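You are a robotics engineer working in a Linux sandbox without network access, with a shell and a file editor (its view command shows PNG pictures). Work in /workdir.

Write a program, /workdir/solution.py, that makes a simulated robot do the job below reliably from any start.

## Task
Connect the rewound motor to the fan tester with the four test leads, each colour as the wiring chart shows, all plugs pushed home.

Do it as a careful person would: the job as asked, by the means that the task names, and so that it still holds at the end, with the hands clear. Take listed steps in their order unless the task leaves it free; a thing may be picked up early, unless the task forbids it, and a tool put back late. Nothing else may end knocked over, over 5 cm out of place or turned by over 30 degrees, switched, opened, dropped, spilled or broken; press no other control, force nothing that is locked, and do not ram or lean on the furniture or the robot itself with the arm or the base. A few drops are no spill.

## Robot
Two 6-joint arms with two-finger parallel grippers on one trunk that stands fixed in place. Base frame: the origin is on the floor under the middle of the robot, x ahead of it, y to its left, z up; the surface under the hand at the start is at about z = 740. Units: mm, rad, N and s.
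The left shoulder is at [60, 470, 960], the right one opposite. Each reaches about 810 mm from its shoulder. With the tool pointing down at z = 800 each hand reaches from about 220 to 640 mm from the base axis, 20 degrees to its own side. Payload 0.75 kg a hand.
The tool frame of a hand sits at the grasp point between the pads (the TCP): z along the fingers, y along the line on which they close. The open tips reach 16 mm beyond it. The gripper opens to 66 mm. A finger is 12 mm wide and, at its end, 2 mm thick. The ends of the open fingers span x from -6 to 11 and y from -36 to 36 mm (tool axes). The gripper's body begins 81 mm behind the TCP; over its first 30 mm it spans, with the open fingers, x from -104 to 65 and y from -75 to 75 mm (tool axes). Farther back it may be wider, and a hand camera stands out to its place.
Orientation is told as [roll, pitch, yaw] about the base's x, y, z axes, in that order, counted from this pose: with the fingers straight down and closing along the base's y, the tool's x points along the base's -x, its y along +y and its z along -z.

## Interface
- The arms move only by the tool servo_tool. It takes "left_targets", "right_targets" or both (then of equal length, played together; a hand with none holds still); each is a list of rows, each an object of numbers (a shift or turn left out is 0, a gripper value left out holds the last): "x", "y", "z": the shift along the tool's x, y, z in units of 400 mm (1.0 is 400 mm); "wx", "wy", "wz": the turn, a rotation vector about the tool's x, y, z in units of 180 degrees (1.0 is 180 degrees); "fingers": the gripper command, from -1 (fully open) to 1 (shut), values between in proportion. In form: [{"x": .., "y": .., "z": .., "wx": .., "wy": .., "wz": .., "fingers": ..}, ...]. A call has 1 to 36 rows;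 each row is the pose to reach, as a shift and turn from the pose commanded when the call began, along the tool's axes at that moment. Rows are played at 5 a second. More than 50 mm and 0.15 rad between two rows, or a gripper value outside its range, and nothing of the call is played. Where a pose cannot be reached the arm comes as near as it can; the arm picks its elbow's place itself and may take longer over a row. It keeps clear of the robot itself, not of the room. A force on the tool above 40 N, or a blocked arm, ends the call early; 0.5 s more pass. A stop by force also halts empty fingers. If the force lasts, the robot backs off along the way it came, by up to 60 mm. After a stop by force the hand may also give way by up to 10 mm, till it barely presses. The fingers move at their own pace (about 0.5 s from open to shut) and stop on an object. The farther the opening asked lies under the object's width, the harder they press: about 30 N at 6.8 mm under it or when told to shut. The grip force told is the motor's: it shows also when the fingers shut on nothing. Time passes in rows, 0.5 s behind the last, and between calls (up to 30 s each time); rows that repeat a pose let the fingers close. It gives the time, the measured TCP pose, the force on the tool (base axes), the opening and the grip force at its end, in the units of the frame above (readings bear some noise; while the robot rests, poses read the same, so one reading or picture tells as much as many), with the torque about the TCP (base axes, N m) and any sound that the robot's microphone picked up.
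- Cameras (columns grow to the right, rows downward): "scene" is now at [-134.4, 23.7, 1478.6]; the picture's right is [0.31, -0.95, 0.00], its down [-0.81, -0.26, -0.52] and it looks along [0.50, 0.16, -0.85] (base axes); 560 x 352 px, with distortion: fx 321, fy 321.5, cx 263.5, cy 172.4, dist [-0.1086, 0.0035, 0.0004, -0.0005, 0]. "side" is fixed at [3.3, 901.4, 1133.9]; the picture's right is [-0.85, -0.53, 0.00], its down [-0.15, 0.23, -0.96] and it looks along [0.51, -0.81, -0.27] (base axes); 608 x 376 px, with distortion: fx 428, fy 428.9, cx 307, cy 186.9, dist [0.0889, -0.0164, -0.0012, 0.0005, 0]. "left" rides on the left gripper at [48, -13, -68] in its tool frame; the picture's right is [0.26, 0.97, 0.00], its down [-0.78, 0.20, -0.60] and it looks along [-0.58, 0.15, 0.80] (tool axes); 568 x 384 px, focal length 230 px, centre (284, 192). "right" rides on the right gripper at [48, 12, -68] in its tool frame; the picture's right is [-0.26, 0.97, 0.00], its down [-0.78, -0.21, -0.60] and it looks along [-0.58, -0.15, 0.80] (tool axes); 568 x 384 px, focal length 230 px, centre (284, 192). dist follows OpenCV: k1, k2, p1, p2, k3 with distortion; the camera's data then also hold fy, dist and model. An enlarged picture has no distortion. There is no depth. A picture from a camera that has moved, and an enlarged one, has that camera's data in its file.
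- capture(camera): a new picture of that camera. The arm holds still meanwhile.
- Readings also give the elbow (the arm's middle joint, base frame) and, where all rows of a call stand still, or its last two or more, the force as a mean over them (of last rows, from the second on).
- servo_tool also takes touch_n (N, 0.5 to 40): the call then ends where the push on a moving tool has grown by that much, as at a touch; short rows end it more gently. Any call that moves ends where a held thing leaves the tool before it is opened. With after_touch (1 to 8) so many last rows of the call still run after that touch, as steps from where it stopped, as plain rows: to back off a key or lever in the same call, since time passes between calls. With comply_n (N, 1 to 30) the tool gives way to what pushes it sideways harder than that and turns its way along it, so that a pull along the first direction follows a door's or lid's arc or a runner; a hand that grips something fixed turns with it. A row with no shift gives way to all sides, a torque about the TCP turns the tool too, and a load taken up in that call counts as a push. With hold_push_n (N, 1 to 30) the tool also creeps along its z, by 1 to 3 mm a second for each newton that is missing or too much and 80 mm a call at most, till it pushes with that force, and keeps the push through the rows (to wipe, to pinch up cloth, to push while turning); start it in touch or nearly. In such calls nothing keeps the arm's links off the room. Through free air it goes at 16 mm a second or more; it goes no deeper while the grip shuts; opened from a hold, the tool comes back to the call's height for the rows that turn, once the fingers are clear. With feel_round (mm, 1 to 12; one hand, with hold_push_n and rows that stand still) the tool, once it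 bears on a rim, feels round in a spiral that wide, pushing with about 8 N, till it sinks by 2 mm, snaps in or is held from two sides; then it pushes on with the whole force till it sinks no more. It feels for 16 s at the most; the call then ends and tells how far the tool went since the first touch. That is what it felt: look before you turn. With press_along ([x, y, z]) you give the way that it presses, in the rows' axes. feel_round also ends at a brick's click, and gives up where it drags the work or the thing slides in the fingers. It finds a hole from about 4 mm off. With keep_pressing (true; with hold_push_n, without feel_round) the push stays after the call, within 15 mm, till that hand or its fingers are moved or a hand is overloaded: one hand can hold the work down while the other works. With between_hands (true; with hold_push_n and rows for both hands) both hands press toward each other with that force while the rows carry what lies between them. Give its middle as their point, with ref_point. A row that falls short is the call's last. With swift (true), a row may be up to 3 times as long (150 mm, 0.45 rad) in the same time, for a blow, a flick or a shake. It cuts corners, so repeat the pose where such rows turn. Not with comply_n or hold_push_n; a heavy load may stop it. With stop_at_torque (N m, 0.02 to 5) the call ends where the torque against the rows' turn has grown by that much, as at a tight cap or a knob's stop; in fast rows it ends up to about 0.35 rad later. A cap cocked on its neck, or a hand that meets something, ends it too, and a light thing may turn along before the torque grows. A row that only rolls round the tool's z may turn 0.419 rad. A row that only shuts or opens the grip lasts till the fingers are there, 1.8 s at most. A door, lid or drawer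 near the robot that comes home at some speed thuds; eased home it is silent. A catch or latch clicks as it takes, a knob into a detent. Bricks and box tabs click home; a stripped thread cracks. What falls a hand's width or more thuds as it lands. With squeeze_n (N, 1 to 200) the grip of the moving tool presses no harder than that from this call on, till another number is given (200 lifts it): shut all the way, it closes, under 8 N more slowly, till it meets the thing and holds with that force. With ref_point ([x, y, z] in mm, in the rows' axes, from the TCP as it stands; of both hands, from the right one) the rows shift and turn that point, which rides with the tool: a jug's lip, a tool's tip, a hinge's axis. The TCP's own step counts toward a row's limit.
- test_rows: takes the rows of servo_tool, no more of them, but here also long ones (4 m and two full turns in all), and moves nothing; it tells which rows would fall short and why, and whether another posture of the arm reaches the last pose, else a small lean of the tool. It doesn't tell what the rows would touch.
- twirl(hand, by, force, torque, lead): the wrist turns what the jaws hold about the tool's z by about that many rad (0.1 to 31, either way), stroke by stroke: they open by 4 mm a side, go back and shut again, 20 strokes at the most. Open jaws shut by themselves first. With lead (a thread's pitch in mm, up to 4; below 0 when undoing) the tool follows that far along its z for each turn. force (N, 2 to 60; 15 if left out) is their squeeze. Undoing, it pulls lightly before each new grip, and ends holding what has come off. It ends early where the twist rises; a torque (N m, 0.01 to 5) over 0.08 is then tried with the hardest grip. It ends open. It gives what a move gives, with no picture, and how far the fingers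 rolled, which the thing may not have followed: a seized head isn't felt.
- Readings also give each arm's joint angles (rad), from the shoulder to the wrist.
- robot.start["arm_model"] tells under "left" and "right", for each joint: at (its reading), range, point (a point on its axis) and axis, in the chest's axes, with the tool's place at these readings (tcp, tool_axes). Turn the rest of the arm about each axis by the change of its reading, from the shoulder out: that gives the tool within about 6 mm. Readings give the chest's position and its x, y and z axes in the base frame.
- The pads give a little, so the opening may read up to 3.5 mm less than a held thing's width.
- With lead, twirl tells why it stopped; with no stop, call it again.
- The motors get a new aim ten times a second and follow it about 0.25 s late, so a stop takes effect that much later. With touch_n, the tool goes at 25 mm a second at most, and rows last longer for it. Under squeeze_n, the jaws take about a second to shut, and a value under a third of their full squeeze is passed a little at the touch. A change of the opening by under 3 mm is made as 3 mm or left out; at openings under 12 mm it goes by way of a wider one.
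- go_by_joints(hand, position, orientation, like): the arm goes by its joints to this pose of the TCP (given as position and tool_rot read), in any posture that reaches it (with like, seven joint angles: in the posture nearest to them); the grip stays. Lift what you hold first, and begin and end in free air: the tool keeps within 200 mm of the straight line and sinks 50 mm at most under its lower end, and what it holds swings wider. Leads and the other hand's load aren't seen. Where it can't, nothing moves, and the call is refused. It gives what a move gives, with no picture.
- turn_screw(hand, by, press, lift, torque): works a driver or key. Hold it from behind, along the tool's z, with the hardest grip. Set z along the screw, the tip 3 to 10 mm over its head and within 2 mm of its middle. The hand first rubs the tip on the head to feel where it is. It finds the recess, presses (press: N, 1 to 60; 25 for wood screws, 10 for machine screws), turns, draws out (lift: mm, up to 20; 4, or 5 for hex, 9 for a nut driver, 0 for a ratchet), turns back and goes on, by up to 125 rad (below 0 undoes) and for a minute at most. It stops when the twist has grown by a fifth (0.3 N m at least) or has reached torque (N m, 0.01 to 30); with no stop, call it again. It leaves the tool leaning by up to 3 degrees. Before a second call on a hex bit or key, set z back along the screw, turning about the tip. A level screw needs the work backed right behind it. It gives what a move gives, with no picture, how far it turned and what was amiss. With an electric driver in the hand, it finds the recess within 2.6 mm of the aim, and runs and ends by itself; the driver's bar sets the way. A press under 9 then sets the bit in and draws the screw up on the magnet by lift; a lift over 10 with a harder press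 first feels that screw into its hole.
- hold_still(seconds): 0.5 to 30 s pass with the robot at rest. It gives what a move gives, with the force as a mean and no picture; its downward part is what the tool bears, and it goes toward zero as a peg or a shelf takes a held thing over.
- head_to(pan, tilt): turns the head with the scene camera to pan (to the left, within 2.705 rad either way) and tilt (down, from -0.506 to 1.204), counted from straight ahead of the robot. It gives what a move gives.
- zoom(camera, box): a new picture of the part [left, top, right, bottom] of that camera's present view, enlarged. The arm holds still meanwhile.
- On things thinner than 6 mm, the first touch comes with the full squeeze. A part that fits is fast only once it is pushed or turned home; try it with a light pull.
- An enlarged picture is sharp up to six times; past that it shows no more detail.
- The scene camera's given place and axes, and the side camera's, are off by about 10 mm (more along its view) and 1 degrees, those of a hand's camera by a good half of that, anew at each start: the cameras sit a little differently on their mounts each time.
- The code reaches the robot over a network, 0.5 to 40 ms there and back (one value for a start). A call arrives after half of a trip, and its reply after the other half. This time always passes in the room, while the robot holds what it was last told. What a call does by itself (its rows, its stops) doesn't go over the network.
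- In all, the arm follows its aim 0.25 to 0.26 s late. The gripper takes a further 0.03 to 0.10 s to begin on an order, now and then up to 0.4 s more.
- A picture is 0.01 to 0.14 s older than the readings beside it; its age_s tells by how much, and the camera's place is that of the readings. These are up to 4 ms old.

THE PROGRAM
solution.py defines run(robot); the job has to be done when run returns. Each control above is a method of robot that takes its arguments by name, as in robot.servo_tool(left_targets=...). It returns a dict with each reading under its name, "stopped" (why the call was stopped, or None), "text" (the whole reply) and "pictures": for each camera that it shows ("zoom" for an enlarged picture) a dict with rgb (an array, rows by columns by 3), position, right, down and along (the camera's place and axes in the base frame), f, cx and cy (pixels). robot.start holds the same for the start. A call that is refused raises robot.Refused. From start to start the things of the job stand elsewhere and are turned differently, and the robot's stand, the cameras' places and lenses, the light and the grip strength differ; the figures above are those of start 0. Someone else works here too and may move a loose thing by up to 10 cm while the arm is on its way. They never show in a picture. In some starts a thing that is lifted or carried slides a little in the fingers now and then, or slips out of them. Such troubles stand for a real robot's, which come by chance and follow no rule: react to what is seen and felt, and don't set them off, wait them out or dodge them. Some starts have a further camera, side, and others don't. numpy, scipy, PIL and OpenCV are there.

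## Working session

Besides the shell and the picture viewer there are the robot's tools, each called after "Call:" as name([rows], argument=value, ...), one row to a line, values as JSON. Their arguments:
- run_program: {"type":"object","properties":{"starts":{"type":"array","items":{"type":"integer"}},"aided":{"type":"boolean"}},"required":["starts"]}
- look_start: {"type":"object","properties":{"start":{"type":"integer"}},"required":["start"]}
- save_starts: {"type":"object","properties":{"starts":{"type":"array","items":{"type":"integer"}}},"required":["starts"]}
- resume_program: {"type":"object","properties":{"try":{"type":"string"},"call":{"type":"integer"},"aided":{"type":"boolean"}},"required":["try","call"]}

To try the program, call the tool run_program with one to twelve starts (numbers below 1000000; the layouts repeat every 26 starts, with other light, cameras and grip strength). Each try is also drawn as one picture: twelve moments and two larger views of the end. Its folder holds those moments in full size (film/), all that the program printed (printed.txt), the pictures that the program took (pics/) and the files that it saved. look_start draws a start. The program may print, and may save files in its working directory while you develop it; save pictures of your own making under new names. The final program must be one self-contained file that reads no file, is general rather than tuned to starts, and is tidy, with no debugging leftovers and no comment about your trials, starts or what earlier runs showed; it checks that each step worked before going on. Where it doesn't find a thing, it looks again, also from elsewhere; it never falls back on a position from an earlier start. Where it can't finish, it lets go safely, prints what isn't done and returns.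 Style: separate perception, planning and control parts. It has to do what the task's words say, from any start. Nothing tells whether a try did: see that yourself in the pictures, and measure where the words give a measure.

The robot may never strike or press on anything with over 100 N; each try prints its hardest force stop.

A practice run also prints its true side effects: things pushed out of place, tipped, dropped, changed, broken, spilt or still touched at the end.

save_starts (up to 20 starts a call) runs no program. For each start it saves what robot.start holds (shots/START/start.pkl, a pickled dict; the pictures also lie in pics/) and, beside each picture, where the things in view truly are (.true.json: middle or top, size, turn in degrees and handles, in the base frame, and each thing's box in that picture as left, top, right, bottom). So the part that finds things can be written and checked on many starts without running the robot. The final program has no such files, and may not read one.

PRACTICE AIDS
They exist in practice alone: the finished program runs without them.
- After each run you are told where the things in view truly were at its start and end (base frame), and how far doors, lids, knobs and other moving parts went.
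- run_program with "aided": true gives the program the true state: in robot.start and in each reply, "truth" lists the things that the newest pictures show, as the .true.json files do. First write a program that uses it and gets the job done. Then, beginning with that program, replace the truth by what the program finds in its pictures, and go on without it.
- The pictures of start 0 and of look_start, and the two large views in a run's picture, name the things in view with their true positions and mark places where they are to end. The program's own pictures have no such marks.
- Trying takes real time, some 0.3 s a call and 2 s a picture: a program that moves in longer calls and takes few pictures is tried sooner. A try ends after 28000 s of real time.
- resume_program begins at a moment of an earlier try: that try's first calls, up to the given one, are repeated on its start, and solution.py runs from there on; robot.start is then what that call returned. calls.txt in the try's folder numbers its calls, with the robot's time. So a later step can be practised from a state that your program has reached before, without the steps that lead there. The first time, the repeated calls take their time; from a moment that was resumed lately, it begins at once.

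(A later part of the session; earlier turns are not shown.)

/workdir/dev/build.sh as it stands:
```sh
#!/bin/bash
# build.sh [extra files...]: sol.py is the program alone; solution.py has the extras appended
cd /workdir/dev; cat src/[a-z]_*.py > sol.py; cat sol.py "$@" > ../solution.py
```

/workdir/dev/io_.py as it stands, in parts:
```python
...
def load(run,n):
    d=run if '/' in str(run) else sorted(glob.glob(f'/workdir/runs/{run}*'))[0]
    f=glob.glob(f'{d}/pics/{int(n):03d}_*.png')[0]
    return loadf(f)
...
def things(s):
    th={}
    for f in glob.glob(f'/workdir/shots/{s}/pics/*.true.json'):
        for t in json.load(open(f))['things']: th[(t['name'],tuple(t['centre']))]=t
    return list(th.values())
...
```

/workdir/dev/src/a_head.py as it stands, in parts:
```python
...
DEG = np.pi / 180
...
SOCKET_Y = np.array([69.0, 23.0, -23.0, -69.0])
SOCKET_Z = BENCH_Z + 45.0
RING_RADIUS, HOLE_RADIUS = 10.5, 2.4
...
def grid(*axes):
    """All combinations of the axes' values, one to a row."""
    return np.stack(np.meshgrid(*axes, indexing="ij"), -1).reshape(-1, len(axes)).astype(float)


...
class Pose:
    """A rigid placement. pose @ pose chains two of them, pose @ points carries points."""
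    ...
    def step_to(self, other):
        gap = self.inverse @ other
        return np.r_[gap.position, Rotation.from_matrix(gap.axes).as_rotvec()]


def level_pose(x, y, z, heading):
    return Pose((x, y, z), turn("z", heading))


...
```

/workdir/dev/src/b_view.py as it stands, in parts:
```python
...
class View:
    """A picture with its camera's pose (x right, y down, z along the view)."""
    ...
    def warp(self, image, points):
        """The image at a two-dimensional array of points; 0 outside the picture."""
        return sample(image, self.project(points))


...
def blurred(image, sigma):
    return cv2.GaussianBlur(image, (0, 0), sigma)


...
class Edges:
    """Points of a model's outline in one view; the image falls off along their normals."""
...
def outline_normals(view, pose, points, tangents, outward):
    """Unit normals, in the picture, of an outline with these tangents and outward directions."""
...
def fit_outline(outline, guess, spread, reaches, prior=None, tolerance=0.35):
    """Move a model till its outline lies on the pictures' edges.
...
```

```bash
cd /workdir; cat dev/src/b_view.py; cat dev/src/c_plug.py
```

```text
# =================================================================================================
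# Perception: pictures and outline fitting
# =================================================================================================

class View:
    """A picture with its camera's pose (x right, y down, z along the view)."""

    def __init__(self, picture, camera=None, tool=None, opening=None):
        self.rgb = np.asarray(picture["rgb"], np.float32)
        axes = np.stack([picture["right"], picture["down"], picture["along"]], 1)
        self.camera = camera or Pose(picture["position"], Rotation.from_matrix(axes).as_matrix())
        self.focal = np.array([picture["f"], picture.get("fy") or picture["f"]])
        self.centre = np.array([picture["cx"], picture["cy"]]) - 0.5
        self.bulge = 0.0 if picture.get("dist") is None else picture["dist"][0]
        self.size = np.array(self.rgb.shape[1::-1])
        self.tool = tool
        self.clear = np.ones(self.rgb.shape[:2], np.float32)
        if opening is not None:
            for sign in (1, -1):
                self.hide(tool @ finger_corners(sign, opening, 72.0), 0.3)

    def project(self, points):
        local = self.camera.inverse @ points
        flat = local[..., :2] / np.maximum(local[..., 2:], 1.0)
        if self.bulge:
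            flat = flat * (1 + self.bulge * np.minimum((flat ** 2).sum(-1, keepdims=True), 2.0))
        return flat * self.focal + self.centre

    def rays(self, pixels):
        flat = (np.asarray(pixels, float) - self.centre) / self.focal
        return np.concatenate([flat, np.ones_like(flat[..., :1])], -1) @ self.camera.axes.T

    def on_plane(self, pixels, plane, axis):
        """Where the pixels' rays meet the plane across this axis of a pose, in that pose's frame."""
        origin, rays = plane.inverse @ self.camera.position, self.rays(pixels) @ plane.axes
        return origin - rays * (origin[axis] / rays[..., axis:axis + 1])

    def scale_at(self, point):
        """Pixels to a millimetre at this point."""
        return self.focal[0] / max((self.camera.inverse @ point)[2], 1.0)

    def silhouette(self, points, margin=0.0):
        """Mask of the convex shape spanned by the points, grown by a margin in mm."""
        mask = np.zeros(self.clear.shape, np.uint8)
        hull = np.round(cv2.convexHull(self.project(points).astype(np.float32)) * 8).astype(np.int32)
        cv2.fillConvexPoly(mask, hull, 1, shift=3)
        if margin:
            width = 2 * round(margin * self.scale_at(points.mean(0))) + 1
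            cv2.polylines(mask, [hull], True, 1, min(width, 99), shift=3)
        return mask.astype(np.float32)

    def hide(self, points, margin):
        """Mark what the convex shape covers as not to be relied on."""
        self.clear *= 1 - self.silhouette(points, margin)

    def warp(self, image, points):
        """The image at a two-dimensional array of points; 0 outside the picture."""
        return sample(image, self.project(points))


def sample(image, pixels):
    """The image between its pixels, at an array of places of any shape; 0 outside."""
    places = np.asarray(pixels, np.float32).reshape(-1, 2)
    count = len(places)
    places = np.pad(places, ((0, -count % 512), (0, 0))).reshape(-1, 512, 2)
    if not count:
        return np.zeros(np.shape(pixels)[:-1] + image.shape[2:], np.float32)
    values = cv2.remap(image, np.clip(places, -1e4, 1e4), None, cv2.INTER_LINEAR)
    return values.reshape((-1,) + image.shape[2:])[:count].reshape(np.shape(pixels)[:-1] + image.shape[2:])


def blurred(image, sigma):
    return cv2.GaussianBlur(image, (0, 0), sigma)


@dataclass
class Edges:
    """Points of a model's outline in one view; the image falls off along their normals."""
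    view: View
    image: np.ndarray
    points: np.ndarray
    normals: np.ndarray
    least_step: float


def outline_normals(view, pose, points, tangents, outward):
    """Unit normals, in the picture, of an outline with these tangents and outward directions."""
    here = view.project(pose @ points)
    along = unit(view.project(pose @ (points + 0.01 * tangents)) - here)
    normals = along[:, ::-1] * (1, -1)
    side = ((view.project(pose @ (points + 0.01 * outward)) - here) * normals).sum(1)
    return normals * np.sign(side)[:, None]


def convex_outline(view, pose, cloud, spacing):
    """Evenly spread points of a convex shape's outline, with their normals in the picture."""
    pixels = view.project(pose @ cloud)
    order = cv2.convexHull(pixels.astype(np.float32), returnPoints=False)[:, 0]
    order = np.r_[order, order[0]]
    sides = np.diff(pixels[order], axis=0)
    run = np.r_[0, np.cumsum(np.linalg.norm(sides, axis=1))]
    at = np.arange(0, run[-1], max(spacing * view.scale_at(pose.position), 1.5))
    points = np.stack([np.interp(at, run, cloud[order, axis]) for axis in range(3)], 1)
    normals = unit(sides[np.searchsorted(run, at, "right") - 1])[:, ::-1] * (1, -1)
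    side = ((view.project(pose @ points) - pixels.mean(0)) * normals).sum(1)
    return points, normals * np.sign(side)[:, None]


def search_edges(edges, pose, reach):
    """For each outline point the sharpest fall of the image within reach (mm) along its normal.

    Returns the pixels found, whether each point can be seen, and whether it showed an edge.
    """
    view = edges.view
    half = max(2.5, reach * view.scale_at(pose @ edges.points.mean(0)))
    offsets = np.arange(-np.ceil(half) - 2, np.ceil(half) + 2.1, 0.5)
    start = view.project(pose @ edges.points)
    lines = start[:, None] + offsets[:, None] * edges.normals[:, None]
    across = edges.normals[:, None, ::-1] * (1, -1)
    profile = sum(sample(edges.image, lines + k * across) for k in (-1, 0, 1)) / 3
    usable = ndimage.minimum_filter1d(sample(view.clear, lines), 7, axis=1) > 0.9
    fall = -ndimage.gaussian_filter1d(profile, 1.8, axis=1, order=1, mode="nearest") * 6
    fall = np.where(usable, fall, 0.0)
    best = (fall * (1 - 0.3 * (offsets / half) ** 2))[:, 3:-3].argmax(1) + 3
    rows = np.arange(len(best))
    before, peak, after = (fall[rows, best + k] for k in (-1, 0, 1))
    between = np.clip((before - after) / np.minimum(2 * (before - 2 * peak + after), -1e-9), -1, 1)
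    found = start + (offsets[best] + 0.5 * between)[:, None] * edges.normals
    good = (peak > edges.least_step) & usable[rows, best - 1] & usable[rows, best + 1]
    return found, usable[:, len(offsets) // 2], good


@dataclass
class Fit:
    """A fitted pose, the share of the visible outline that agrees with it, and how much did."""
    pose: Pose
    share: float
    count: int


def fit_outline(outline, guess, spread, reaches, prior=None, tolerance=0.35):
    """Move a model till its outline lies on the pictures' edges.

    outline(pose) gives a list of Edges. spread is the doubt (mm, rad) in the prior pose along its
    own axes. The search narrows through the reaches (mm); tolerance (mm) is what counts as agreeing.
    """
    pose, prior, stiffness = guess, prior or guess, 1 / np.asarray(spread, float)
    visible, agreeing = 0, 0
    for reach in reaches:
        matches, visible = [], 0
        for edges in outline(pose):
            if len(edges.points):
                found, seen, good = search_edges(edges, pose, reach)
                visible += (seen | good).sum()
                scale = edges.view.scale_at(pose @ edges.points.mean(0))
                matches.append((edges.view, edges.points[good], found[good], edges.normals[good] / scale))
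        if sum(len(match[1]) for match in matches) < 6:
            return Fit(pose, 0.0, 0)

        def misses(trial):
            return np.concatenate([((view.project(trial @ points) - found) * normals).sum(1)
                                   for view, points, found, normals in matches])

        for narrowing in (1.0, 0.5, 0.25, 0.15):
            miss = misses(pose)
            slopes = np.stack([misses(pose.stepped(s)) - miss for s in np.eye(6) * 1e-4], 1) / 1e-4
            width = max(reach * narrowing, 0.4 * tolerance)
            weight = 1 / (1 + (miss / width) ** 2) / (width + tolerance)
            step = np.linalg.lstsq(np.r_[slopes * weight[:, None], np.diag(stiffness)],
                                   np.r_[-miss * weight, pose.step_to(prior) * stiffness], rcond=None)[0]
            pose = pose.stepped(step)
        agreeing = int((np.abs(misses(pose)) < tolerance).sum())
    return Fit(pose, agreeing / max(visible, 1), agreeing)


def calibrate_hand_camera(picture, tool, opening):
    """The hand camera's true pose in the tool frame, from the outline of the open fingers."""
    view = View(picture)
    stated = tool.inverse @ view.camera
    darkness = -blurred(view.rgb.max(2), 0.7)
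    points, tangents, outward = [], [], []
    for sign in (1, -1):
        corners = finger_corners(sign, opening, 1.0)
        for first, second, length, count, out in ((3, 7, 32, 14, (1, sign, 0)), (1, 5, 50, 14, (-1, 0, 0)),
                                                  (0, 1, 1, 6, (0, 0, 1))):
            run = (corners[second] - corners[first]) * length
            points += [corners[first] + run * part for part in np.linspace(0.12, 0.9, count)]
            tangents += [unit(run)] * count
            outward += [out] * count
    points, tangents, outward = np.array(points), np.array(tangents), np.array(outward, float)

    def outline(pose):
        return [Edges(view, darkness, points, outline_normals(view, pose, points, tangents, outward), 10.0)]

    fit = fit_outline(outline, tool, (6, 6, 6, 0.012, 0.012, 0.012), (12, 8, 4, 2, 1, 1), tolerance=0.2)
    return fit.pose.inverse @ tool @ stated, fit.share


# =================================================================================================
# Perception: plugs
# =================================================================================================

def wood_colour(view):
    """The bench top's colour in this view, by which all other colours are judged."""
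    rgb = view.rgb[::3, ::3][view.clear[::3, ::3] > 0] + 4
    warm, cool = np.log(rgb[:, 0] / rgb[:, 1]), np.log(rgb[:, 2] / rgb[:, 1])
    woody = (warm > 0.08) & (warm < 0.55) & (cool < -0.08) & (cool > -0.6) & (rgb[:, 1] > 45)
    return np.median(rgb[woody], 0) if woody.sum() > 200 else np.array([140.0, 108.0, 82.0])


class Tints:
    """Redness, blueness and lightness of a view's pixels, counted from the wood's."""

    def __init__(self, view):
        logs = np.log(blurred(view.rgb, 0.8) + 4) - np.log(wood_colour(view)).astype(np.float32)
        self.red, self.blue, self.light = logs[..., 0] - logs[..., 1], logs[..., 2] - logs[..., 1], logs[..., 1]

    def mask(self, colour):
        """From 0 to 1: how surely each pixel has this colour."""
        red, blue, light = self.red, self.blue, self.light
        if colour == "red":
            return ramp(red, 0.3, 0.6)
        if colour == "yellow":
            return ramp(-blue, 0.3, 0.6) * ramp(-red, -0.45, -0.25) * ramp(light, -0.9, -0.6)
        if colour == "blue":
            return ramp(blue, 0.4, 0.65) * ramp(-red, 0.25, 0.45)
        return ramp(blue - red, 0.05, 0.2) * ramp(-light, 0.2, 0.55) * ramp(red - blue, -1.1, -0.8)

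    def relief(self, colour):
        """An image that stands higher on this colour than on wood."""
        if colour == "black":
            return 1.5 * (self.blue - self.red) - self.light
        return {"red": self.red, "yellow": -self.blue, "blue": 0.6 * (self.blue - self.red)}[colour]


def plug_match(view, mask, places, headings):
    """How well a plug lying at each of the places with each of the headings explains the mask."""
    sight = places.mean(0) - view.camera.position
    smear = sight[:2] / abs(sight[2]) * BODY_WIDTH / 2
    body = grid(np.linspace(-13, 13, 7), (-5, 0, 5))
    sleeve, pin = grid((-19, -22, -25), (0,)), grid((22, 26), (0,))
    cord = grid((-34, -42), np.arange(-9, 10, 3))
    scores = np.empty((len(places), len(headings)))
    for index, heading in enumerate(headings):
        axes = turn("z", heading)[:, :2]
        ahead, aside = np.abs(smear @ axes[:2]) + (BODY_LENGTH / 2 + 2.5, BODY_WIDTH / 2 + 2.5)
        border = np.r_[grid(np.linspace(-12, 12, 5), (-aside, aside)), grid((ahead,), (-5, 5))]

        def seen(pattern):
            return view.warp(mask, places[:, None] + pattern @ axes.T)

        tail = seen(cord).reshape(len(places), 2, -1).max(2).mean(1)
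        scores[:, index] = (seen(body).mean(1) - seen(border).mean(1)
                            + 0.15 * (seen(sleeve).mean(1) + tail) - 0.1 * seen(pin).mean(1))
    return scores


def find_plugs(view, colour, centre, extent):
    """Plugs of this colour on the bench within the extent about a centre, as (score, pose)."""
    mask = (Tints(view).mask(colour) * view.clear).astype(np.float32)
    xs, ys = (np.arange(c - e, c + e, 1.5) for c, e in zip(centre, extent))
    places = grid(xs, ys, (PLUG_Z,)).reshape(len(xs), len(ys), 3)
    top = view.warp(mask, places)
    blobs = blurred(top, 3.0) - blurred(top, 10.0)
    peaks = np.argwhere((blobs == ndimage.maximum_filter(blobs, 17)) & (blobs > 0.3))
    plugs = []
    for peak in sorted(map(tuple, peaks), key=lambda at: -blobs[at])[:10]:
        place, heading = places[peak], 0.0
        for shifts, turns in ((np.arange(-9, 10, 3.0), np.arange(0, 360, 12.0)),
                              (np.arange(-3, 3.1, 1.0), np.arange(-10, 11, 2.5))):
            near, headings = place + grid(shifts, shifts, (0,)), heading + turns * DEG
            scores = ndimage.uniform_filter1d(plug_match(view, mask, near, headings), 3, axis=1, mode="nearest")
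            at, angle = np.unravel_index(scores.argmax(), scores.shape)
            place, heading = near[at], headings[angle]
        plugs.append((scores.max(), level_pose(*place, wrapped(heading))))
    return best_apart(plugs, 0.7)


def best_apart(plugs, least_score):
    """The scored plugs that are good enough, best first, without repeats."""
    kept = []
    for score, pose in sorted(plugs, key=lambda plug: -plug[0]):
        if score > least_score and all(np.linalg.norm(pose.position - p.position) > 25 for _, p in kept):
            kept.append((score, pose))
    return kept


def fit_plug(view, colour, guess, spread, reaches):
    """Fit a plug's body and cable sleeve to a close view."""
    image = Tints(view).relief(colour).astype(np.float32)

    def outline(pose):
        edges = []
        cord = turned_part((-BODY_LENGTH / 2 - SLEEVE_LENGTH + 1, 3.0), (-45, 8.0))
        for part, others in ((PLUG_BODY, (PLUG_PIN, PLUG_SLEEVE, cord)), (PLUG_SLEEVE, (PLUG_BODY, cord))):
            points, normals = convex_outline(view, pose, part, 0.5)
            covered = sum(view.silhouette(pose @ other, 0.5) for other in others)
            free = sample(covered, view.project(pose @ points)) < 0.1
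            edges.append(Edges(view, image, points[free], normals[free], 0.08))
        return edges

    return fit_outline(outline, guess, spread, reaches)
```

```bash
cd /workdir; cat dev/base.py; cat dev/io_.py; cat dev/mont.py; cat dev/t1.py; cat dev/reach.py
```

```text
import numpy as np, cv2, time, pickle, json
from scipy.spatial.transform import Rotation as Rot
R0=np.diag([-1.,1.,-1.])
def rpy2R(r): return Rot.from_euler('xyz',r).as_matrix()@R0
def R2rpy(R): return Rot.from_matrix(R@R0).as_euler('xyz')
def project(p,P):
    d=np.asarray(P,float)-p['position']
    x,y,z=d@p['right'],d@p['down'],d@p['along']
    u,v=x/z,y/z
    if p.get('dist') is not None:
        k1,k2,p1,p2,k3=p['dist']; r2=u*u+v*v; g=1+k1*r2+k2*r2*r2+k3*r2**3
        u,v=u*g+2*p1*u*v+p2*(r2+2*u*u), v*g+p1*(r2+2*v*v)+2*p2*u*v
    return np.stack([p['cx']+p['f']*u,p['cy']+p.get('fy',p['f'])*v],-1)
class Arm:
    def __init__(s,robot,side):
        s.robot=robot; s.side=side; s.read(robot.start); s.cp=s.p.copy(); s.cR=s.R.copy()
    def read(s,r):
        s.r=r; s.p=np.array(r[s.side+'_position'],float); s.R=rpy2R(r[s.side+'_tool_rot'])
    def rows(s,p,R,step=40,astep=0.12,n=None,**kw):
        d=s.cR.T@(np.asarray(p,float)-s.cp); w=Rot.from_matrix(s.cR.T@R).as_rotvec()
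        n=n or max(1,int(np.ceil(max(np.linalg.norm(d)/step,np.linalg.norm(w)/astep))))
        return [dict(zip(['x','y','z','wx','wy','wz'],map(float,np.r_[d/400,w/np.pi]*(i+1)/n)),**kw) for i in range(n)]
    def go(s,p,R=None,fingers=None,step=40,astep=0.12,hold=0,**opt):
        R=s.cR if R is None else R
        rows=s.rows(p,R,step,astep,**({} if fingers is None else {'fingers':fingers}))
        rows+= [rows[-1]]*hold
        r=s.robot.servo_tool(**{s.side+'_targets':rows},**opt)
        s.cp=np.array(p,float); s.cR=R; s.read(r)
        print(s.side,'go',np.round(p,1),np.round(R2rpy(R),3),'->',s.p,r[s.side+'_tool_rot'],'F',r[s.side+'_contact_force'],'w',r[s.side+'_grip_width'],r['stopped'],list(r['pictures']),'t',r['clock'])
        return r
def zoom_at(robot,cam,view,P,mag=6):
    u,v=project(view,P); h,w=view['rgb'].shape[:2]
    bw,bh=w/mag,h/mag
    l=min(max(u-bw/2,0),w-bw); t=min(max(v-bh/2,0),h-bh)
    r=robot.zoom(camera=cam,box=[int(l),int(t),int(l+bw),int(t+bh)])
    return r['pictures']['zoom']
def truth(r,name): return [t for t in (r['truth']['things'] if isinstance(r['truth'],dict) else r['truth']) if t['name']==name]
def tool(yaw,tilt,roll=0):
    return Rot.from_euler('z',yaw,degrees=True).as_matrix()@Rot.from_euler('x',roll,degrees=True).as_matrix()@Rot.from_euler('y',-tilt,degrees=True).as_matrix()@R0
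import json, cv2, glob, numpy as np, pickle
def load(run,n):
    d=run if '/' in str(run) else sorted(glob.glob(f'/workdir/runs/{run}*'))[0]
    f=glob.glob(f'{d}/pics/{int(n):03d}_*.png')[0]
    return loadf(f)
def loadf(f):
    p=json.load(open(f[:-4]+'.json'))
    for k in ['position','right','down','along','dist']:
        if k in p: p[k]=np.array(p[k],float)
    p['rgb']=cv2.imread(f)[:,:,::-1].copy()
    return p
def start(s): return pickle.load(open(f'/workdir/shots/{s}/start.pkl','rb'))
def things(s):
    th={}
    for f in glob.glob(f'/workdir/shots/{s}/pics/*.true.json'):
        for t in json.load(open(f))['things']: th[(t['name'],tuple(t['centre']))]=t
    return list(th.values())
def save(name,rgb,scale=1):
    if scale!=1: rgb=cv2.resize(rgb,None,fx=scale,fy=scale,interpolation=cv2.INTER_CUBIC)
    cv2.imwrite(f'/workdir/dev/v/{name}.png',rgb[:,:,::-1] if rgb.ndim==3 else rgb)
import sys, cv2, numpy as np, glob, os
def mont(files,out,cols=3,size=(568,384),flip=False):
    ims=[]
    for f in files:
        im=cv2.imread(f) if isinstance(f,str) else f
        if flip: im=im[::-1,::-1].copy()
        s=min(size[0]/im.shape[1],size[1]/im.shape[0])
        if abs(s-1)>0.03 or s<1: im=cv2.resize(im,(int(im.shape[1]*s),int(im.shape[0]*s)),interpolation=cv2.INTER_AREA)
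        c=np.zeros((size[1],size[0],3),np.uint8); c[:im.shape[0],:im.shape[1]]=im[:size[1],:size[0]]
        if isinstance(f,str): cv2.putText(c,os.path.basename(f)[:-4],(3,size[1]-6),0,0.5,(0,255,255),1)
        ims.append(c)
    while len(ims)%cols: ims.append(np.zeros_like(ims[0]))
    cv2.imwrite(out,np.vstack([np.hstack(ims[i:i+cols]) for i in range(0,len(ims),cols)]))
if __name__=='__main__':
    run=sys.argv[1]; nums=sys.argv[2].split(',')
    d=glob.glob(f'/workdir/runs/{run}*')[0]
    files=[]
    for n in nums: files+=sorted(glob.glob(f'{d}/pics/{int(n):03d}_*.png'))
    cols=int(sys.argv[3]) if len(sys.argv)>3 else 3
    sc=float(sys.argv[4]) if len(sys.argv)>4 else 1
    mont(files,'/workdir/dev/v/m.png',cols,(int(568*sc),int(384*sc)))
from io_ import *; from sol import *
import time
np.set_printoptions(precision=1,suppress=True,linewidth=200)
def toolpose(d,side): return Pose(d[side+'_position'],Rotation.from_euler('xyz',d[side+'_tool_rot']).as_matrix()@TOOL_DOWN)
if __name__=='__main__':
  A=[]
  for s in range(20):
    d=start(s)
    for side in SIDES:
        m,sh=calibrate_hand_camera(d['pictures'][side],toolpose(d,side),66.)
        st=toolpose(d,side).inverse@View(d['pictures'][side]).camera
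        A.append(np.r_[m.position-st.position,Rotation.from_matrix(m.axes@st.axes.T).as_rotvec()/DEG,sh])
  A=np.array(A); print(A.mean(0),A.std(0),A[:,-1].min()); print(A[:4])
  for s in range(1,13):
    T=things(s); t0=time.time(); res={c:[] for c in COLOURS}
    for n in (4,5):
        v=View(load(f'/workdir/runs/005_start{s}',n))
        for c in COLOURS: res[c]+=find_plugs(v,c,(410,80),(230,500))
    o=[]
    for c in COLOURS:
        for sc,p in best_apart(res[c],0.5):
            tr=[t for t in T if t['name']==c+' test plug']; t=min(tr,key=lambda t:np.linalg.norm(p.position-t['centre']))
            e=p.position-t['centre']
            o.append(f"{c[:3]}:{sc:.2f}({e[0]:.0f},{e[1]:.0f},{p.heading/DEG:.0f})")
    print(s,*o,f'{time.time()-t0:.1f}s')
from io_ import *; from base import *
def wrist(p,R): return p-R[:,2]*200
S={'L':np.array([60,470,960.]),'R':np.array([60,-470,960.])}
for s in range(20):
    T={t['name']:t for t in things(s)}
    t=T['fan tester']; yaw=t['yaw']+90; a=np.radians(yaw); n=np.array([np.cos(a),np.sin(a),0]); l=np.array([-n[1],n[0],0])
    o=[]
    for y in [69,23,-23,-69]:
        sock=np.array([*t['centre'][:2],785])-65*n+y*l; q=''
        for h,sg in (('L',-1),('R',1)):
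            best=None
            for roll in [0,10,20,25,30,35,40]:
                R=tool(yaw,25,sg*roll); p=sock-n*15-R[:,2]*9
                if np.linalg.norm(wrist(p,R)-S[h])<585: best=roll;break
            q+=f'{h}{best if best is not None else "--":>2} '
        o.append(q)
    print(s,' | '.join(o))
```

View /workdir/start0/pics/000_scene.png

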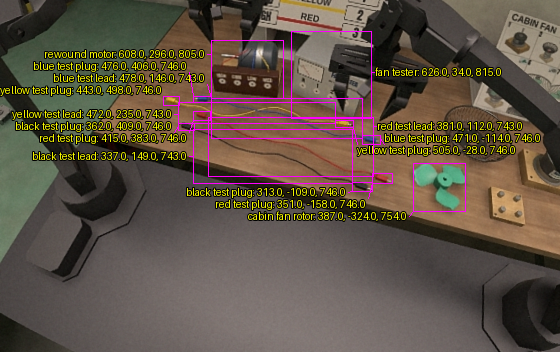

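```bash
cd /workdir/dev; python3 mont.py 005_start3 3,4,5,6,7,8 3 1; ls ../runs/005_start3 ../runs/005_start3/pics; cat ../runs/005_start3/calls.txt | cut -c1-250
```

```text
../runs/005_start3:
calls.txt
film
film.png
pics
printed.txt
solution.py

../runs/005_start3/pics:
000_left.json
000_left.png
000_right.json
000_right.png
000_scene.json
000_scene.png
000_side.json
000_side.png
003_scene.json
003_scene.png
004_zoom.json
004_zoom.png
005_zoom.json
005_zoom.png
006_zoom.json
006_zoom.png
007_zoom.json
007_zoom.png
008_zoom.json
008_zoom.png
1 3.5 s servo_tool
2 4.6 s head_to
3 4.7 s capture
4 4.7 s zoom
5 4.7 s zoom
6 4.7 s zoom
7 4.8 s zoom
8 4.8 s zoom
```

View /workdir/dev/v/m.png

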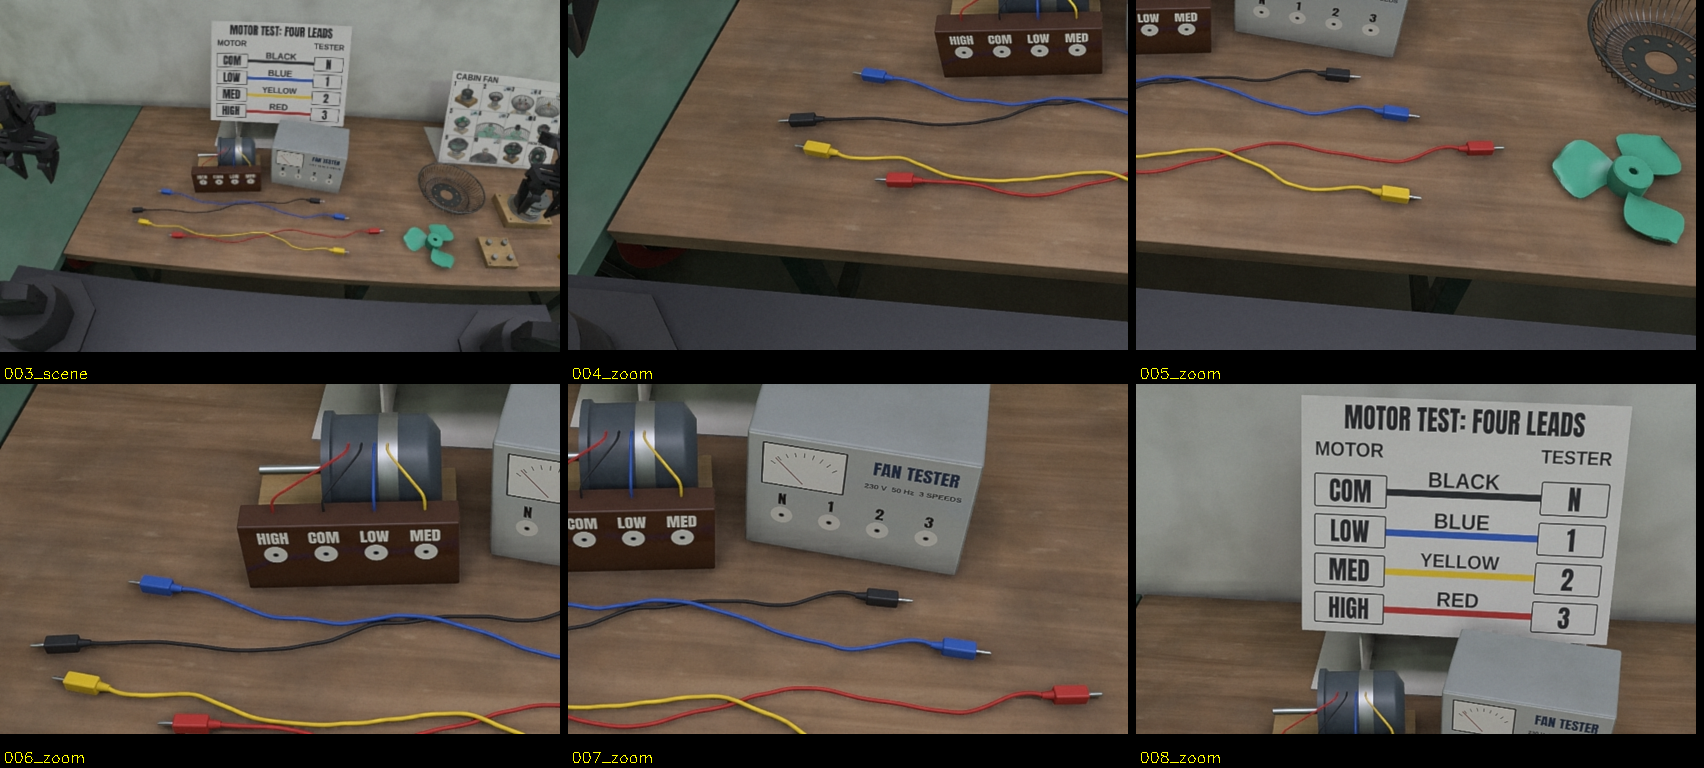

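```bash
cd /workdir/dev; python3 mont.py 004 7,8,11,17,20,21,24,25,30 3 1; cat ../runs/004_start0/calls.txt | cut -c1-200; cat ../runs/004_start0/solution.py | tail -50
```

```text
1 1.9 s servo_tool
2 5.1 s servo_tool
3 5.1 s capture
4 5.1 s zoom
5 6.0 s servo_tool
6 6.0 s capture
7 6.0 s zoom
8 8.2 s servo_tool
9 8.2 s capture
10 8.2 s zoom
11 8.2 s capture
12 8.2 s zoom
13 10.2 s servo_tool
14 10.2 s capture
15 10.2 s zoom
16 10.2 s zoom
17 11.1 s servo_tool
18 11.1 s capture
19 11.2 s zoom
20 11.2 s zoom
21 14.1 s servo_tool
22 14.1 s capture
23 14.1 s zoom
24 14.2 s zoom
25 14.2 s capture
26 14.9 s servo_tool
27 14.9 s capture
28 14.9 s zoom
29 14.9 s capture
    return np.stack([p['cx']+p['f']*u,p['cy']+p.get('fy',p['f'])*v],-1)
class Arm:
    def __init__(s,robot,side):
        s.robot=robot; s.side=side; s.read(robot.start); s.cp=s.p.copy(); s.cR=s.R.copy()
    def read(s,r):
        s.r=r; s.p=np.array(r[s.side+'_position'],float); s.R=rpy2R(r[s.side+'_tool_rot'])
    def rows(s,p,R,step=40,astep=0.12,n=None,**kw):
        d=s.cR.T@(np.asarray(p,float)-s.cp); w=Rot.from_matrix(s.cR.T@R).as_rotvec()
        n=n or max(1,int(np.ceil(max(np.linalg.norm(d)/step,np.linalg.norm(w)/astep))))
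        return [dict(zip(['x','y','z','wx','wy','wz'],map(float,np.r_[d/400,w/np.pi]*(i+1)/n)),**kw) for i in range(n)]
    def go(s,p,R=None,fingers=None,step=40,astep=0.12,hold=0,**opt):
        R=s.cR if R is None else R
        rows=s.rows(p,R,step,astep,**({} if fingers is None else {'fingers':fingers}))
        rows+= [rows[-1]]*hold
        r=s.robot.servo_tool(**{s.side+'_targets':rows},**opt)
        s.cp=np.array(p,float); s.cR=R; s.read(r)
        print(s.side,'go',np.round(p,1),np.round(R2rpy(R),3),'->',s.p,r[s.side+'_tool_rot'],'F',r[s.side+'_contact_force'],'w',r[s.side+'_grip_width'],r['stopped'],list(r['pictures']),'t',r['clock'])
        return r
def zoom_at(robot,cam,view,P,mag=6):
    u,v=project(view,P); h,w=view['rgb'].shape[:2]
    bw,bh=w/mag,h/mag
    l=min(max(u-bw/2,0),w-bw); t=min(max(v-bh/2,0),h-bh)
    r=robot.zoom(camera=cam,box=[int(l),int(t),int(l+bw),int(t+bh)])
    return r['pictures']['zoom']
def truth(r,name): return [t for t in (r['truth']['things'] if isinstance(r['truth'],dict) else r['truth']) if t['name']==name]
def tool(yaw,tilt,roll=0):
    return Rot.from_euler('z',yaw,degrees=True).as_matrix()@Rot.from_euler('x',roll,degrees=True).as_matrix()@Rot.from_euler('y',-tilt,degrees=True).as_matrix()@R0
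def run(robot):
    L=Arm(robot,'left'); Rr=Arm(robot,'right')
    Rr.go([330,-300,1050],rpy2R([0,0,0]))
    R=tool(85,25)
    c=np.array([362,407,746.])-R@[0,0,10]
    L.go(c+[0,0,100],R,fingers=0.0)
    def shots():
        v=robot.capture(camera='left')['pictures']['left']
        robot.zoom(camera='left',box=[189,120,379,248])
    shots()
    L.go(c+[0,0,30],R); shots()
    L.go(c+[0,0,-3],R,step=5,touch_n=3); shots()
    v=robot.capture(camera='side')['pictures']['side']
    zoom_at(robot,'side',v,c,6)
    L.go(L.cp,fingers=1,hold=5); shots()
    zoom_at(robot,'side',v,c,6)
    L.go(L.cp+[0,0,80]); shots()
    zoom_at(robot,'side',v,L.cp,6)
    L.go([470,305,800],tool(8,25)); shots()
    zoom_at(robot,'side',v,L.cp,3)
    robot.capture(camera='side')
    L.go([490,308,790],tool(8,25)); shots()
    robot.capture(camera='scene')
```

View /workdir/dev/v/m.png

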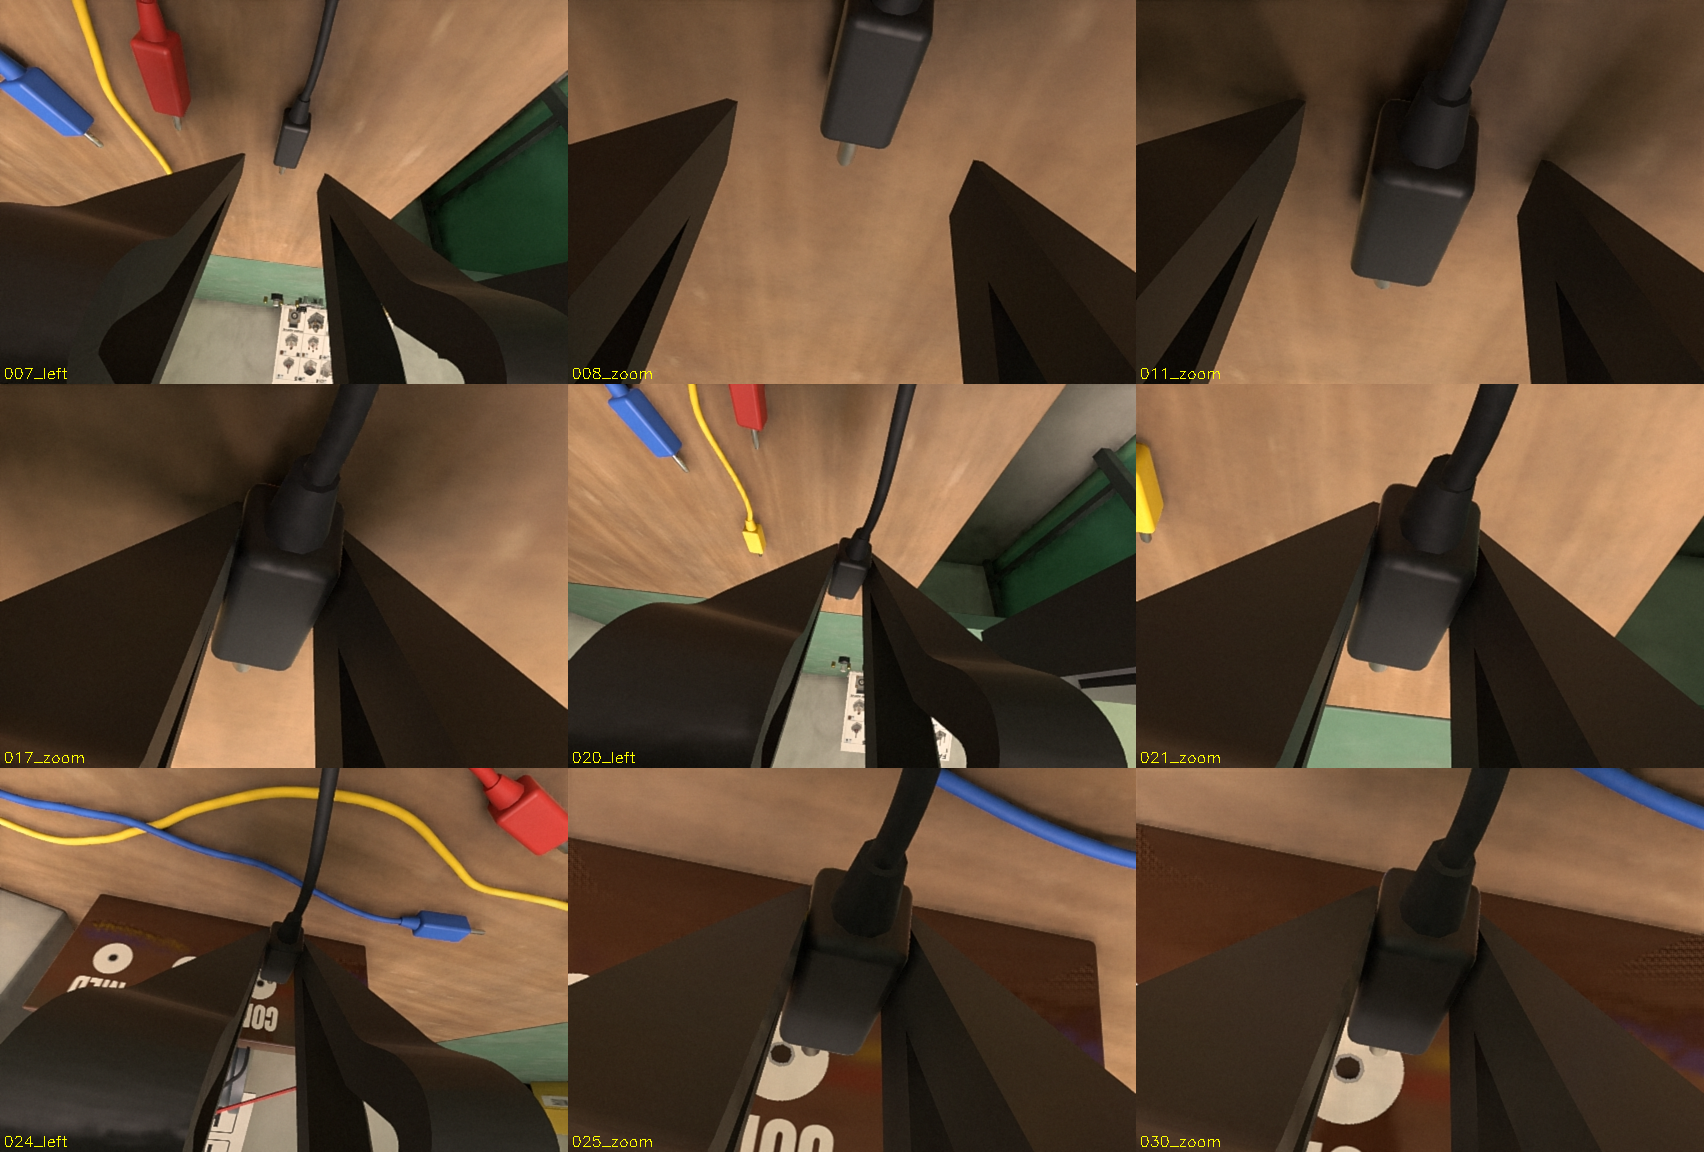

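```bash
cd /workdir/dev; python3 mont.py 002 5,6,12,13,21,22 3 1; python3 -c "
from io_ import *
for t in things(0): print(t)
" | cut -c1-220; cat ../runs/002_start0/pics/013_zoom.json
```

```text
{'name': 'yellow test lead', 'centre': [472.0, 235.0, 743.0], 'corners': [[441.0, 473.0, 746.0], [503.0, -4.0, 746.0], [503.0, -4.0, 746.0], [441.0, 473.0, 746.0]], 'top_z': 746.0, 'box': [149, 133, 399, 157]}
{'name': 'yellow test plug', 'centre': [443.0, 498.0, 746.0], 'size': [13.0, 13.0, 54.0], 'yaw': -48.0, 'tilt': 90, 'foot_top_z': [740.0, 753.0], 'box': [397, 150, 423, 162]}
{'name': 'yellow test plug', 'centre': [505.0, -28.0, 746.0], 'size': [13.0, 13.0, 54.0], 'yaw': -42.0, 'tilt': 90, 'foot_top_z': [740.0, 753.0], 'box': [121, 131, 150, 140]}
{'name': 'black test lead', 'centre': [337.0, 149.0, 743.0], 'corners': [[315.0, -84.0, 746.0], [315.0, -84.0, 746.0], [360.0, 384.0, 746.0], [360.0, 384.0, 746.0]], 'top_z': 746.0, 'box': [70, 0, 372, 101]}
{'name': 'black test plug', 'centre': [362.0, 409.0, 746.0], 'size': [13.0, 13.0, 54.0], 'yaw': -102.0, 'tilt': 90, 'foot_top_z': [740.0, 753.0], 'box': [370, 98, 400, 111]}
{'name': 'black test plug', 'centre': [313.0, -109.0, 746.0], 'size': [13.0, 13.0, 54.0], 'yaw': -33.0, 'tilt': 90, 'foot_top_z': [740.0, 753.0], 'box': [50, 0, 72, 4]}
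{'name': 'red test lead', 'centre': [381.0, 112.0, 743.0], 'corners': [[354.0, -133.0, 746.0], [354.0, -133.0, 746.0], [412.0, 358.0, 746.0], [412.0, 358.0, 746.0]], 'top_z': 746.0, 'box': [44, 26, 347, 127]}
{'name': 'red test plug', 'centre': [415.0, 383.0, 746.0], 'size': [13.0, 13.0, 54.0], 'yaw': -129.0, 'tilt': 90, 'foot_top_z': [740.0, 753.0], 'box': [346, 125, 373, 137]}
{'name': 'red test plug', 'centre': [351.0, -158.0, 746.0], 'size': [13.0, 13.0, 54.0], 'yaw': -26.0, 'tilt': 90, 'foot_top_z': [740.0, 753.0], 'box': [3, 12, 47, 29]}
{'name': 'blue test lead', 'centre': [478.0, 146.0, 743.0], 'corners': [[471.0, -89.0, 746.0], [471.0, -89.0, 746.0], [482.0, 382.0, 746.0], [482.0, 382.0, 746.0]], 'top_z': 746.0, 'box': [97, 111, 346, 165]}
{'name': 'blue test plug', 'centre': [476.0, 406.0, 746.0], 'size': [13.0, 13.0, 54.0], 'yaw': 172.0, 'tilt': 90, 'foot_top_z': [740.0, 753.0], 'box': [346, 158, 373, 167]}
{'name': 'blue test plug', 'centre': [471.0, -114.0, 746.0], 'size': [13.0, 13.0, 54.0], 'yaw': 7.0, 'tilt': 90, 'foot_top_z': [740.0, 753.0], 'box': [66, 103, 99, 114]}
{'name': 'rewound motor', 'centre': [608.0, 296.0, 805.0], 'size': [200.0, 145.0, 129.0], 'yaw': -82.0, 'tilt': 0, 'foot_top_z': [740.0, 869.0], 'box': [239, 174, 349, 258]}
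{'name': 'cabin fan rotor', 'centre': [387.0, -324.0, 754.0], 'size': [141.0, 143.0, 28.0], 'yaw': -50.0, 'tilt': 0, 'foot_top_z': [740.0, 768.0]}
{'name': 'fan tester', 'centre': [626.0, 34.0, 815.0], 'size': [210.0, 130.0, 150.0], 'yaw': -104.0, 'tilt': 0, 'foot_top_z': [740.0, 890.0], 'box': [119, 149, 228, 276]}
{"position": [344.6, 288.1, 891.1], "right": [-0.232, 0.9641, -0.129], "down": [0.3929, 0.2143, 0.8943], "along": [0.8898, 0.1568, -0.4285], "f": 690.1, "cx": 381.5, "cy": 237.0, "age_s": 0.048}
```

View /workdir/dev/v/m.png

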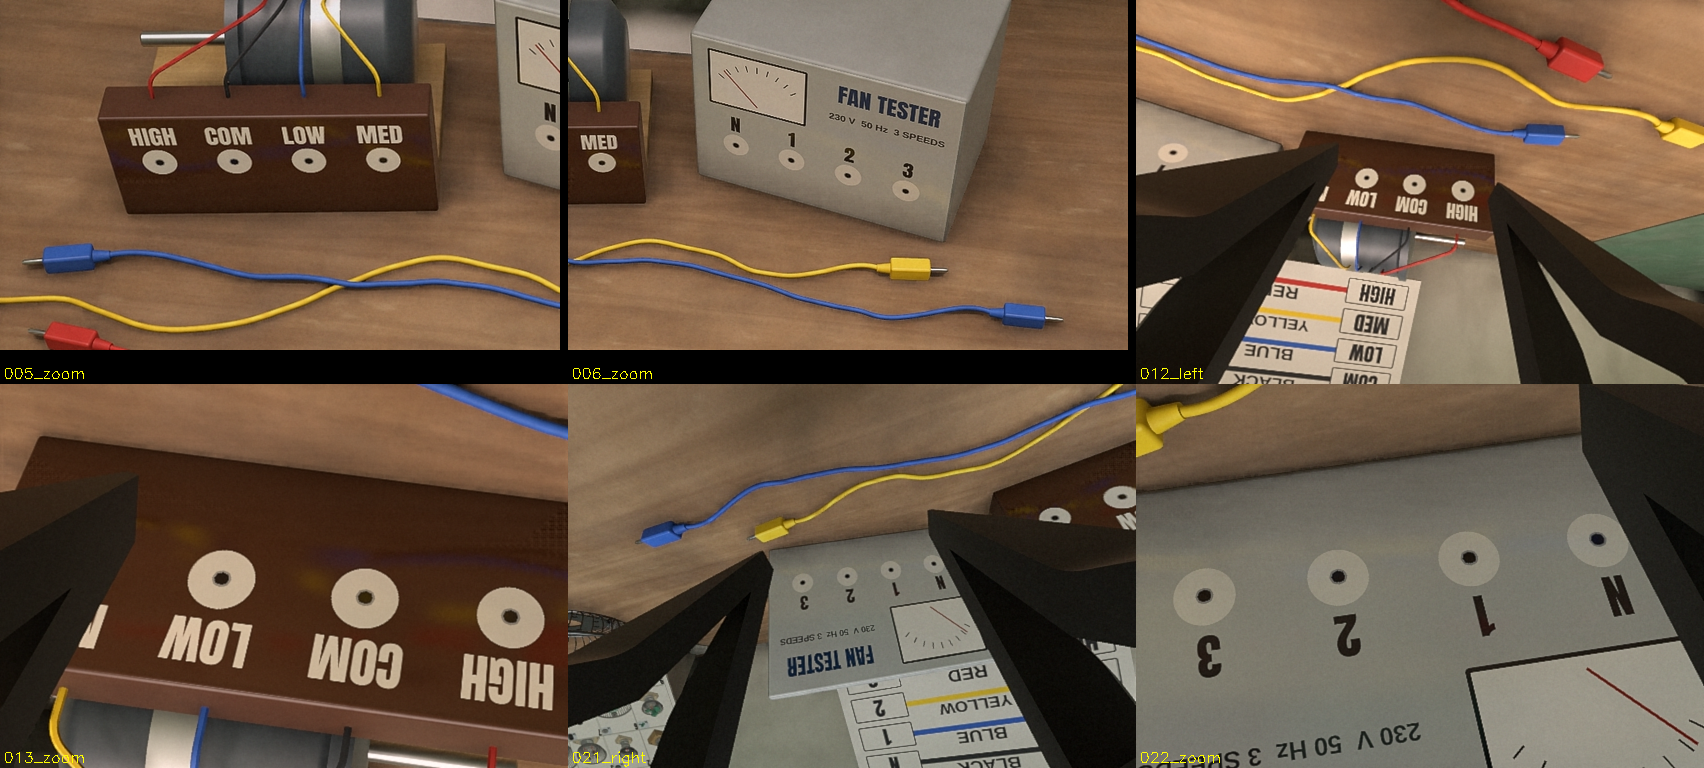

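```bash
cd /workdir/dev; cat > src/d_panel.py <<'EOF'

# =================================================================================================
# Perception: socket panels
# =================================================================================================

def brightness(view):
    """The logarithm of the red channel, in which the cream rings stand out best."""
    return np.log(blurred(view.rgb[..., 0], 0.7) + 4)


def circle(radius, count):
    """Points of a circle on a panel's face, about its origin."""
    angle = np.linspace(0, 2 * np.pi, count, endpoint=False)
    return radius * np.stack([0 * angle, np.cos(angle), np.sin(angle)], 1)


def find_socket_rows(view, centre, extent):
    """Rows of four sockets (dark holes amid even, light rings) near a place, as (score, pose)."""
    light = brightness(view)
    xs, ys = (np.arange(c - e, c + e, 1.0) for c, e in zip(centre, extent))
    places = grid(xs, ys, (SOCKET_Z,)).reshape(len(xs), len(ys), 3)
    ring = np.stack([view.warp(light, places + point) for point in circle(6.5, 10)])
    holes = np.clip(2 * ring.min(0) - ring.max(0) - view.warp(light, places), 0, 0.5)
    holes = ndimage.maximum_filter(holes * (view.warp(view.clear, places) > 0.9), 3)
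    headings = np.arange(-50, 50.1, 1.0) * DEG
    scores = np.zeros((len(headings),) + holes.shape, np.float32)
    for score, heading in zip(scores, headings):
        for y in SOCKET_Y:
            shift = np.array([[1, 0, -y * np.cos(heading)], [0, 1, y * np.sin(heading)]])
            score += cv2.warpAffine(holes, shift, holes.shape[::-1]) / 2
    scores, rows = ndimage.uniform_filter(scores, 3), []
    for _ in range(2):
        angle, i, j = np.unravel_index(scores.argmax(), scores.shape)
        rows.append((scores[angle, i, j], level_pose(*places[i, j], headings[angle])))
        scores[:, np.linalg.norm(places - places[i, j], axis=2) < 170] = 0
    return rows


def fit_sockets(view, guess, sockets, spread, reaches, prior=None):
    """Fit a panel's pose to the rings and holes of these sockets."""
    light = brightness(view)

    def outline(pose):
        edges = []
        for socket in sockets:
            for radius, count, image, step in ((RING_RADIUS, 48, light, 0.05), (HOLE_RADIUS, 20, -light, 0.2)):
                outward = circle(1.0, count)
                points = radius * outward + (0, SOCKET_Y[socket], 0)
                normals = outline_normals(view, pose, points, np.cross((1, 0, 0), outward), outward)
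                edges.append(Edges(view, image, points, normals, step))
        return edges

    return fit_outline(outline, guess, spread, reaches, prior)
EOF
./build.sh; cat > t2.py <<'EOF'
from io_ import *; from sol import *; from t1 import toolpose
import time
np.set_printoptions(precision=1,suppress=True,linewidth=200)
def truepanel(t):
    h=(t['yaw']+90)*DEG; d=72.5 if 'motor' in t['name'] else 65
    return level_pose(*t['centre'][:2],785,h)@Pose((-d,0,0))
if __name__=='__main__':
  for s in range(1,13):
    T={t['name']:t for t in things(s)}
    for n,name in ((6,'rewound motor'),(7,'fan tester')):
        v=View(load(f'/workdir/runs/005_start{s}',n)); t0=time.time()
        rows=find_socket_rows(v,(520,80),(130,380)); tp=truepanel(T[name])
        sc,p=min(rows,key=lambda r:np.linalg.norm(r[1].position-tp.position))
        f=fit_sockets(v,p,range(4),(3,3,0.3,0.02,0.02,0.05),(2,1,1))
        print(s,name[:5],[round(float(r[0]),2) for r in rows],p.position-tp.position,round((p.heading-tp.heading)/DEG,1),'fit',f.pose.position-tp.position,tp.step_to(f.pose)[3:]/DEG,round(f.share,2),f'{time.time()-t0:.1f}s')
EOF
python3 t2.py
```

```text
1 rewou [0.97, 0.39] [ -9.  -16.2   0. ] 0.0 fit [ -8.5 -16.3  -0. ] [ 0.   0.3 -0.3] 0.43 1.6s
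1 fan t [0.99, 0.54] [ -7.  -12.1   0. ] 0.0 fit [ -7.2 -12.   -0. ] [0.7 0.1 0.4] 0.4 1.3s
2 rewou [1.0, 0.5] [  8.5 -11.3   0. ] -1.0 fit [  8.9 -11.1   0. ] [ 0.7  1.5 -0.6] 0.82 1.2s
2 fan t [1.0, 0.5] [  4.  -11.7   0. ] -1.0 fit [  4.1 -11.5   0. ] [ 0.3  0.8 -0.5] 0.78 1.2s
3 rewou [1.0, 0.25] [1.  3.8 0. ] -1.0 fit [ 1.1  4.1 -0. ] [-0.2  1.2 -0.8] 0.69 1.1s
3 fan t [0.99, 0.75] [0.4 4.  0. ] 0.0 fit [ 0.4  4.4 -0.1] [-0.6  0.3 -0.9] 0.68 0.9sTraceback (most recent call last):
  File "/workdir/dev/t2.py", line 12, in <module>
    rows=find_socket_rows(v,(520,80),(130,380)); tp=truepanel(T[name])
                                                              ~^^^^^^
KeyError: 'rewound motor'
```

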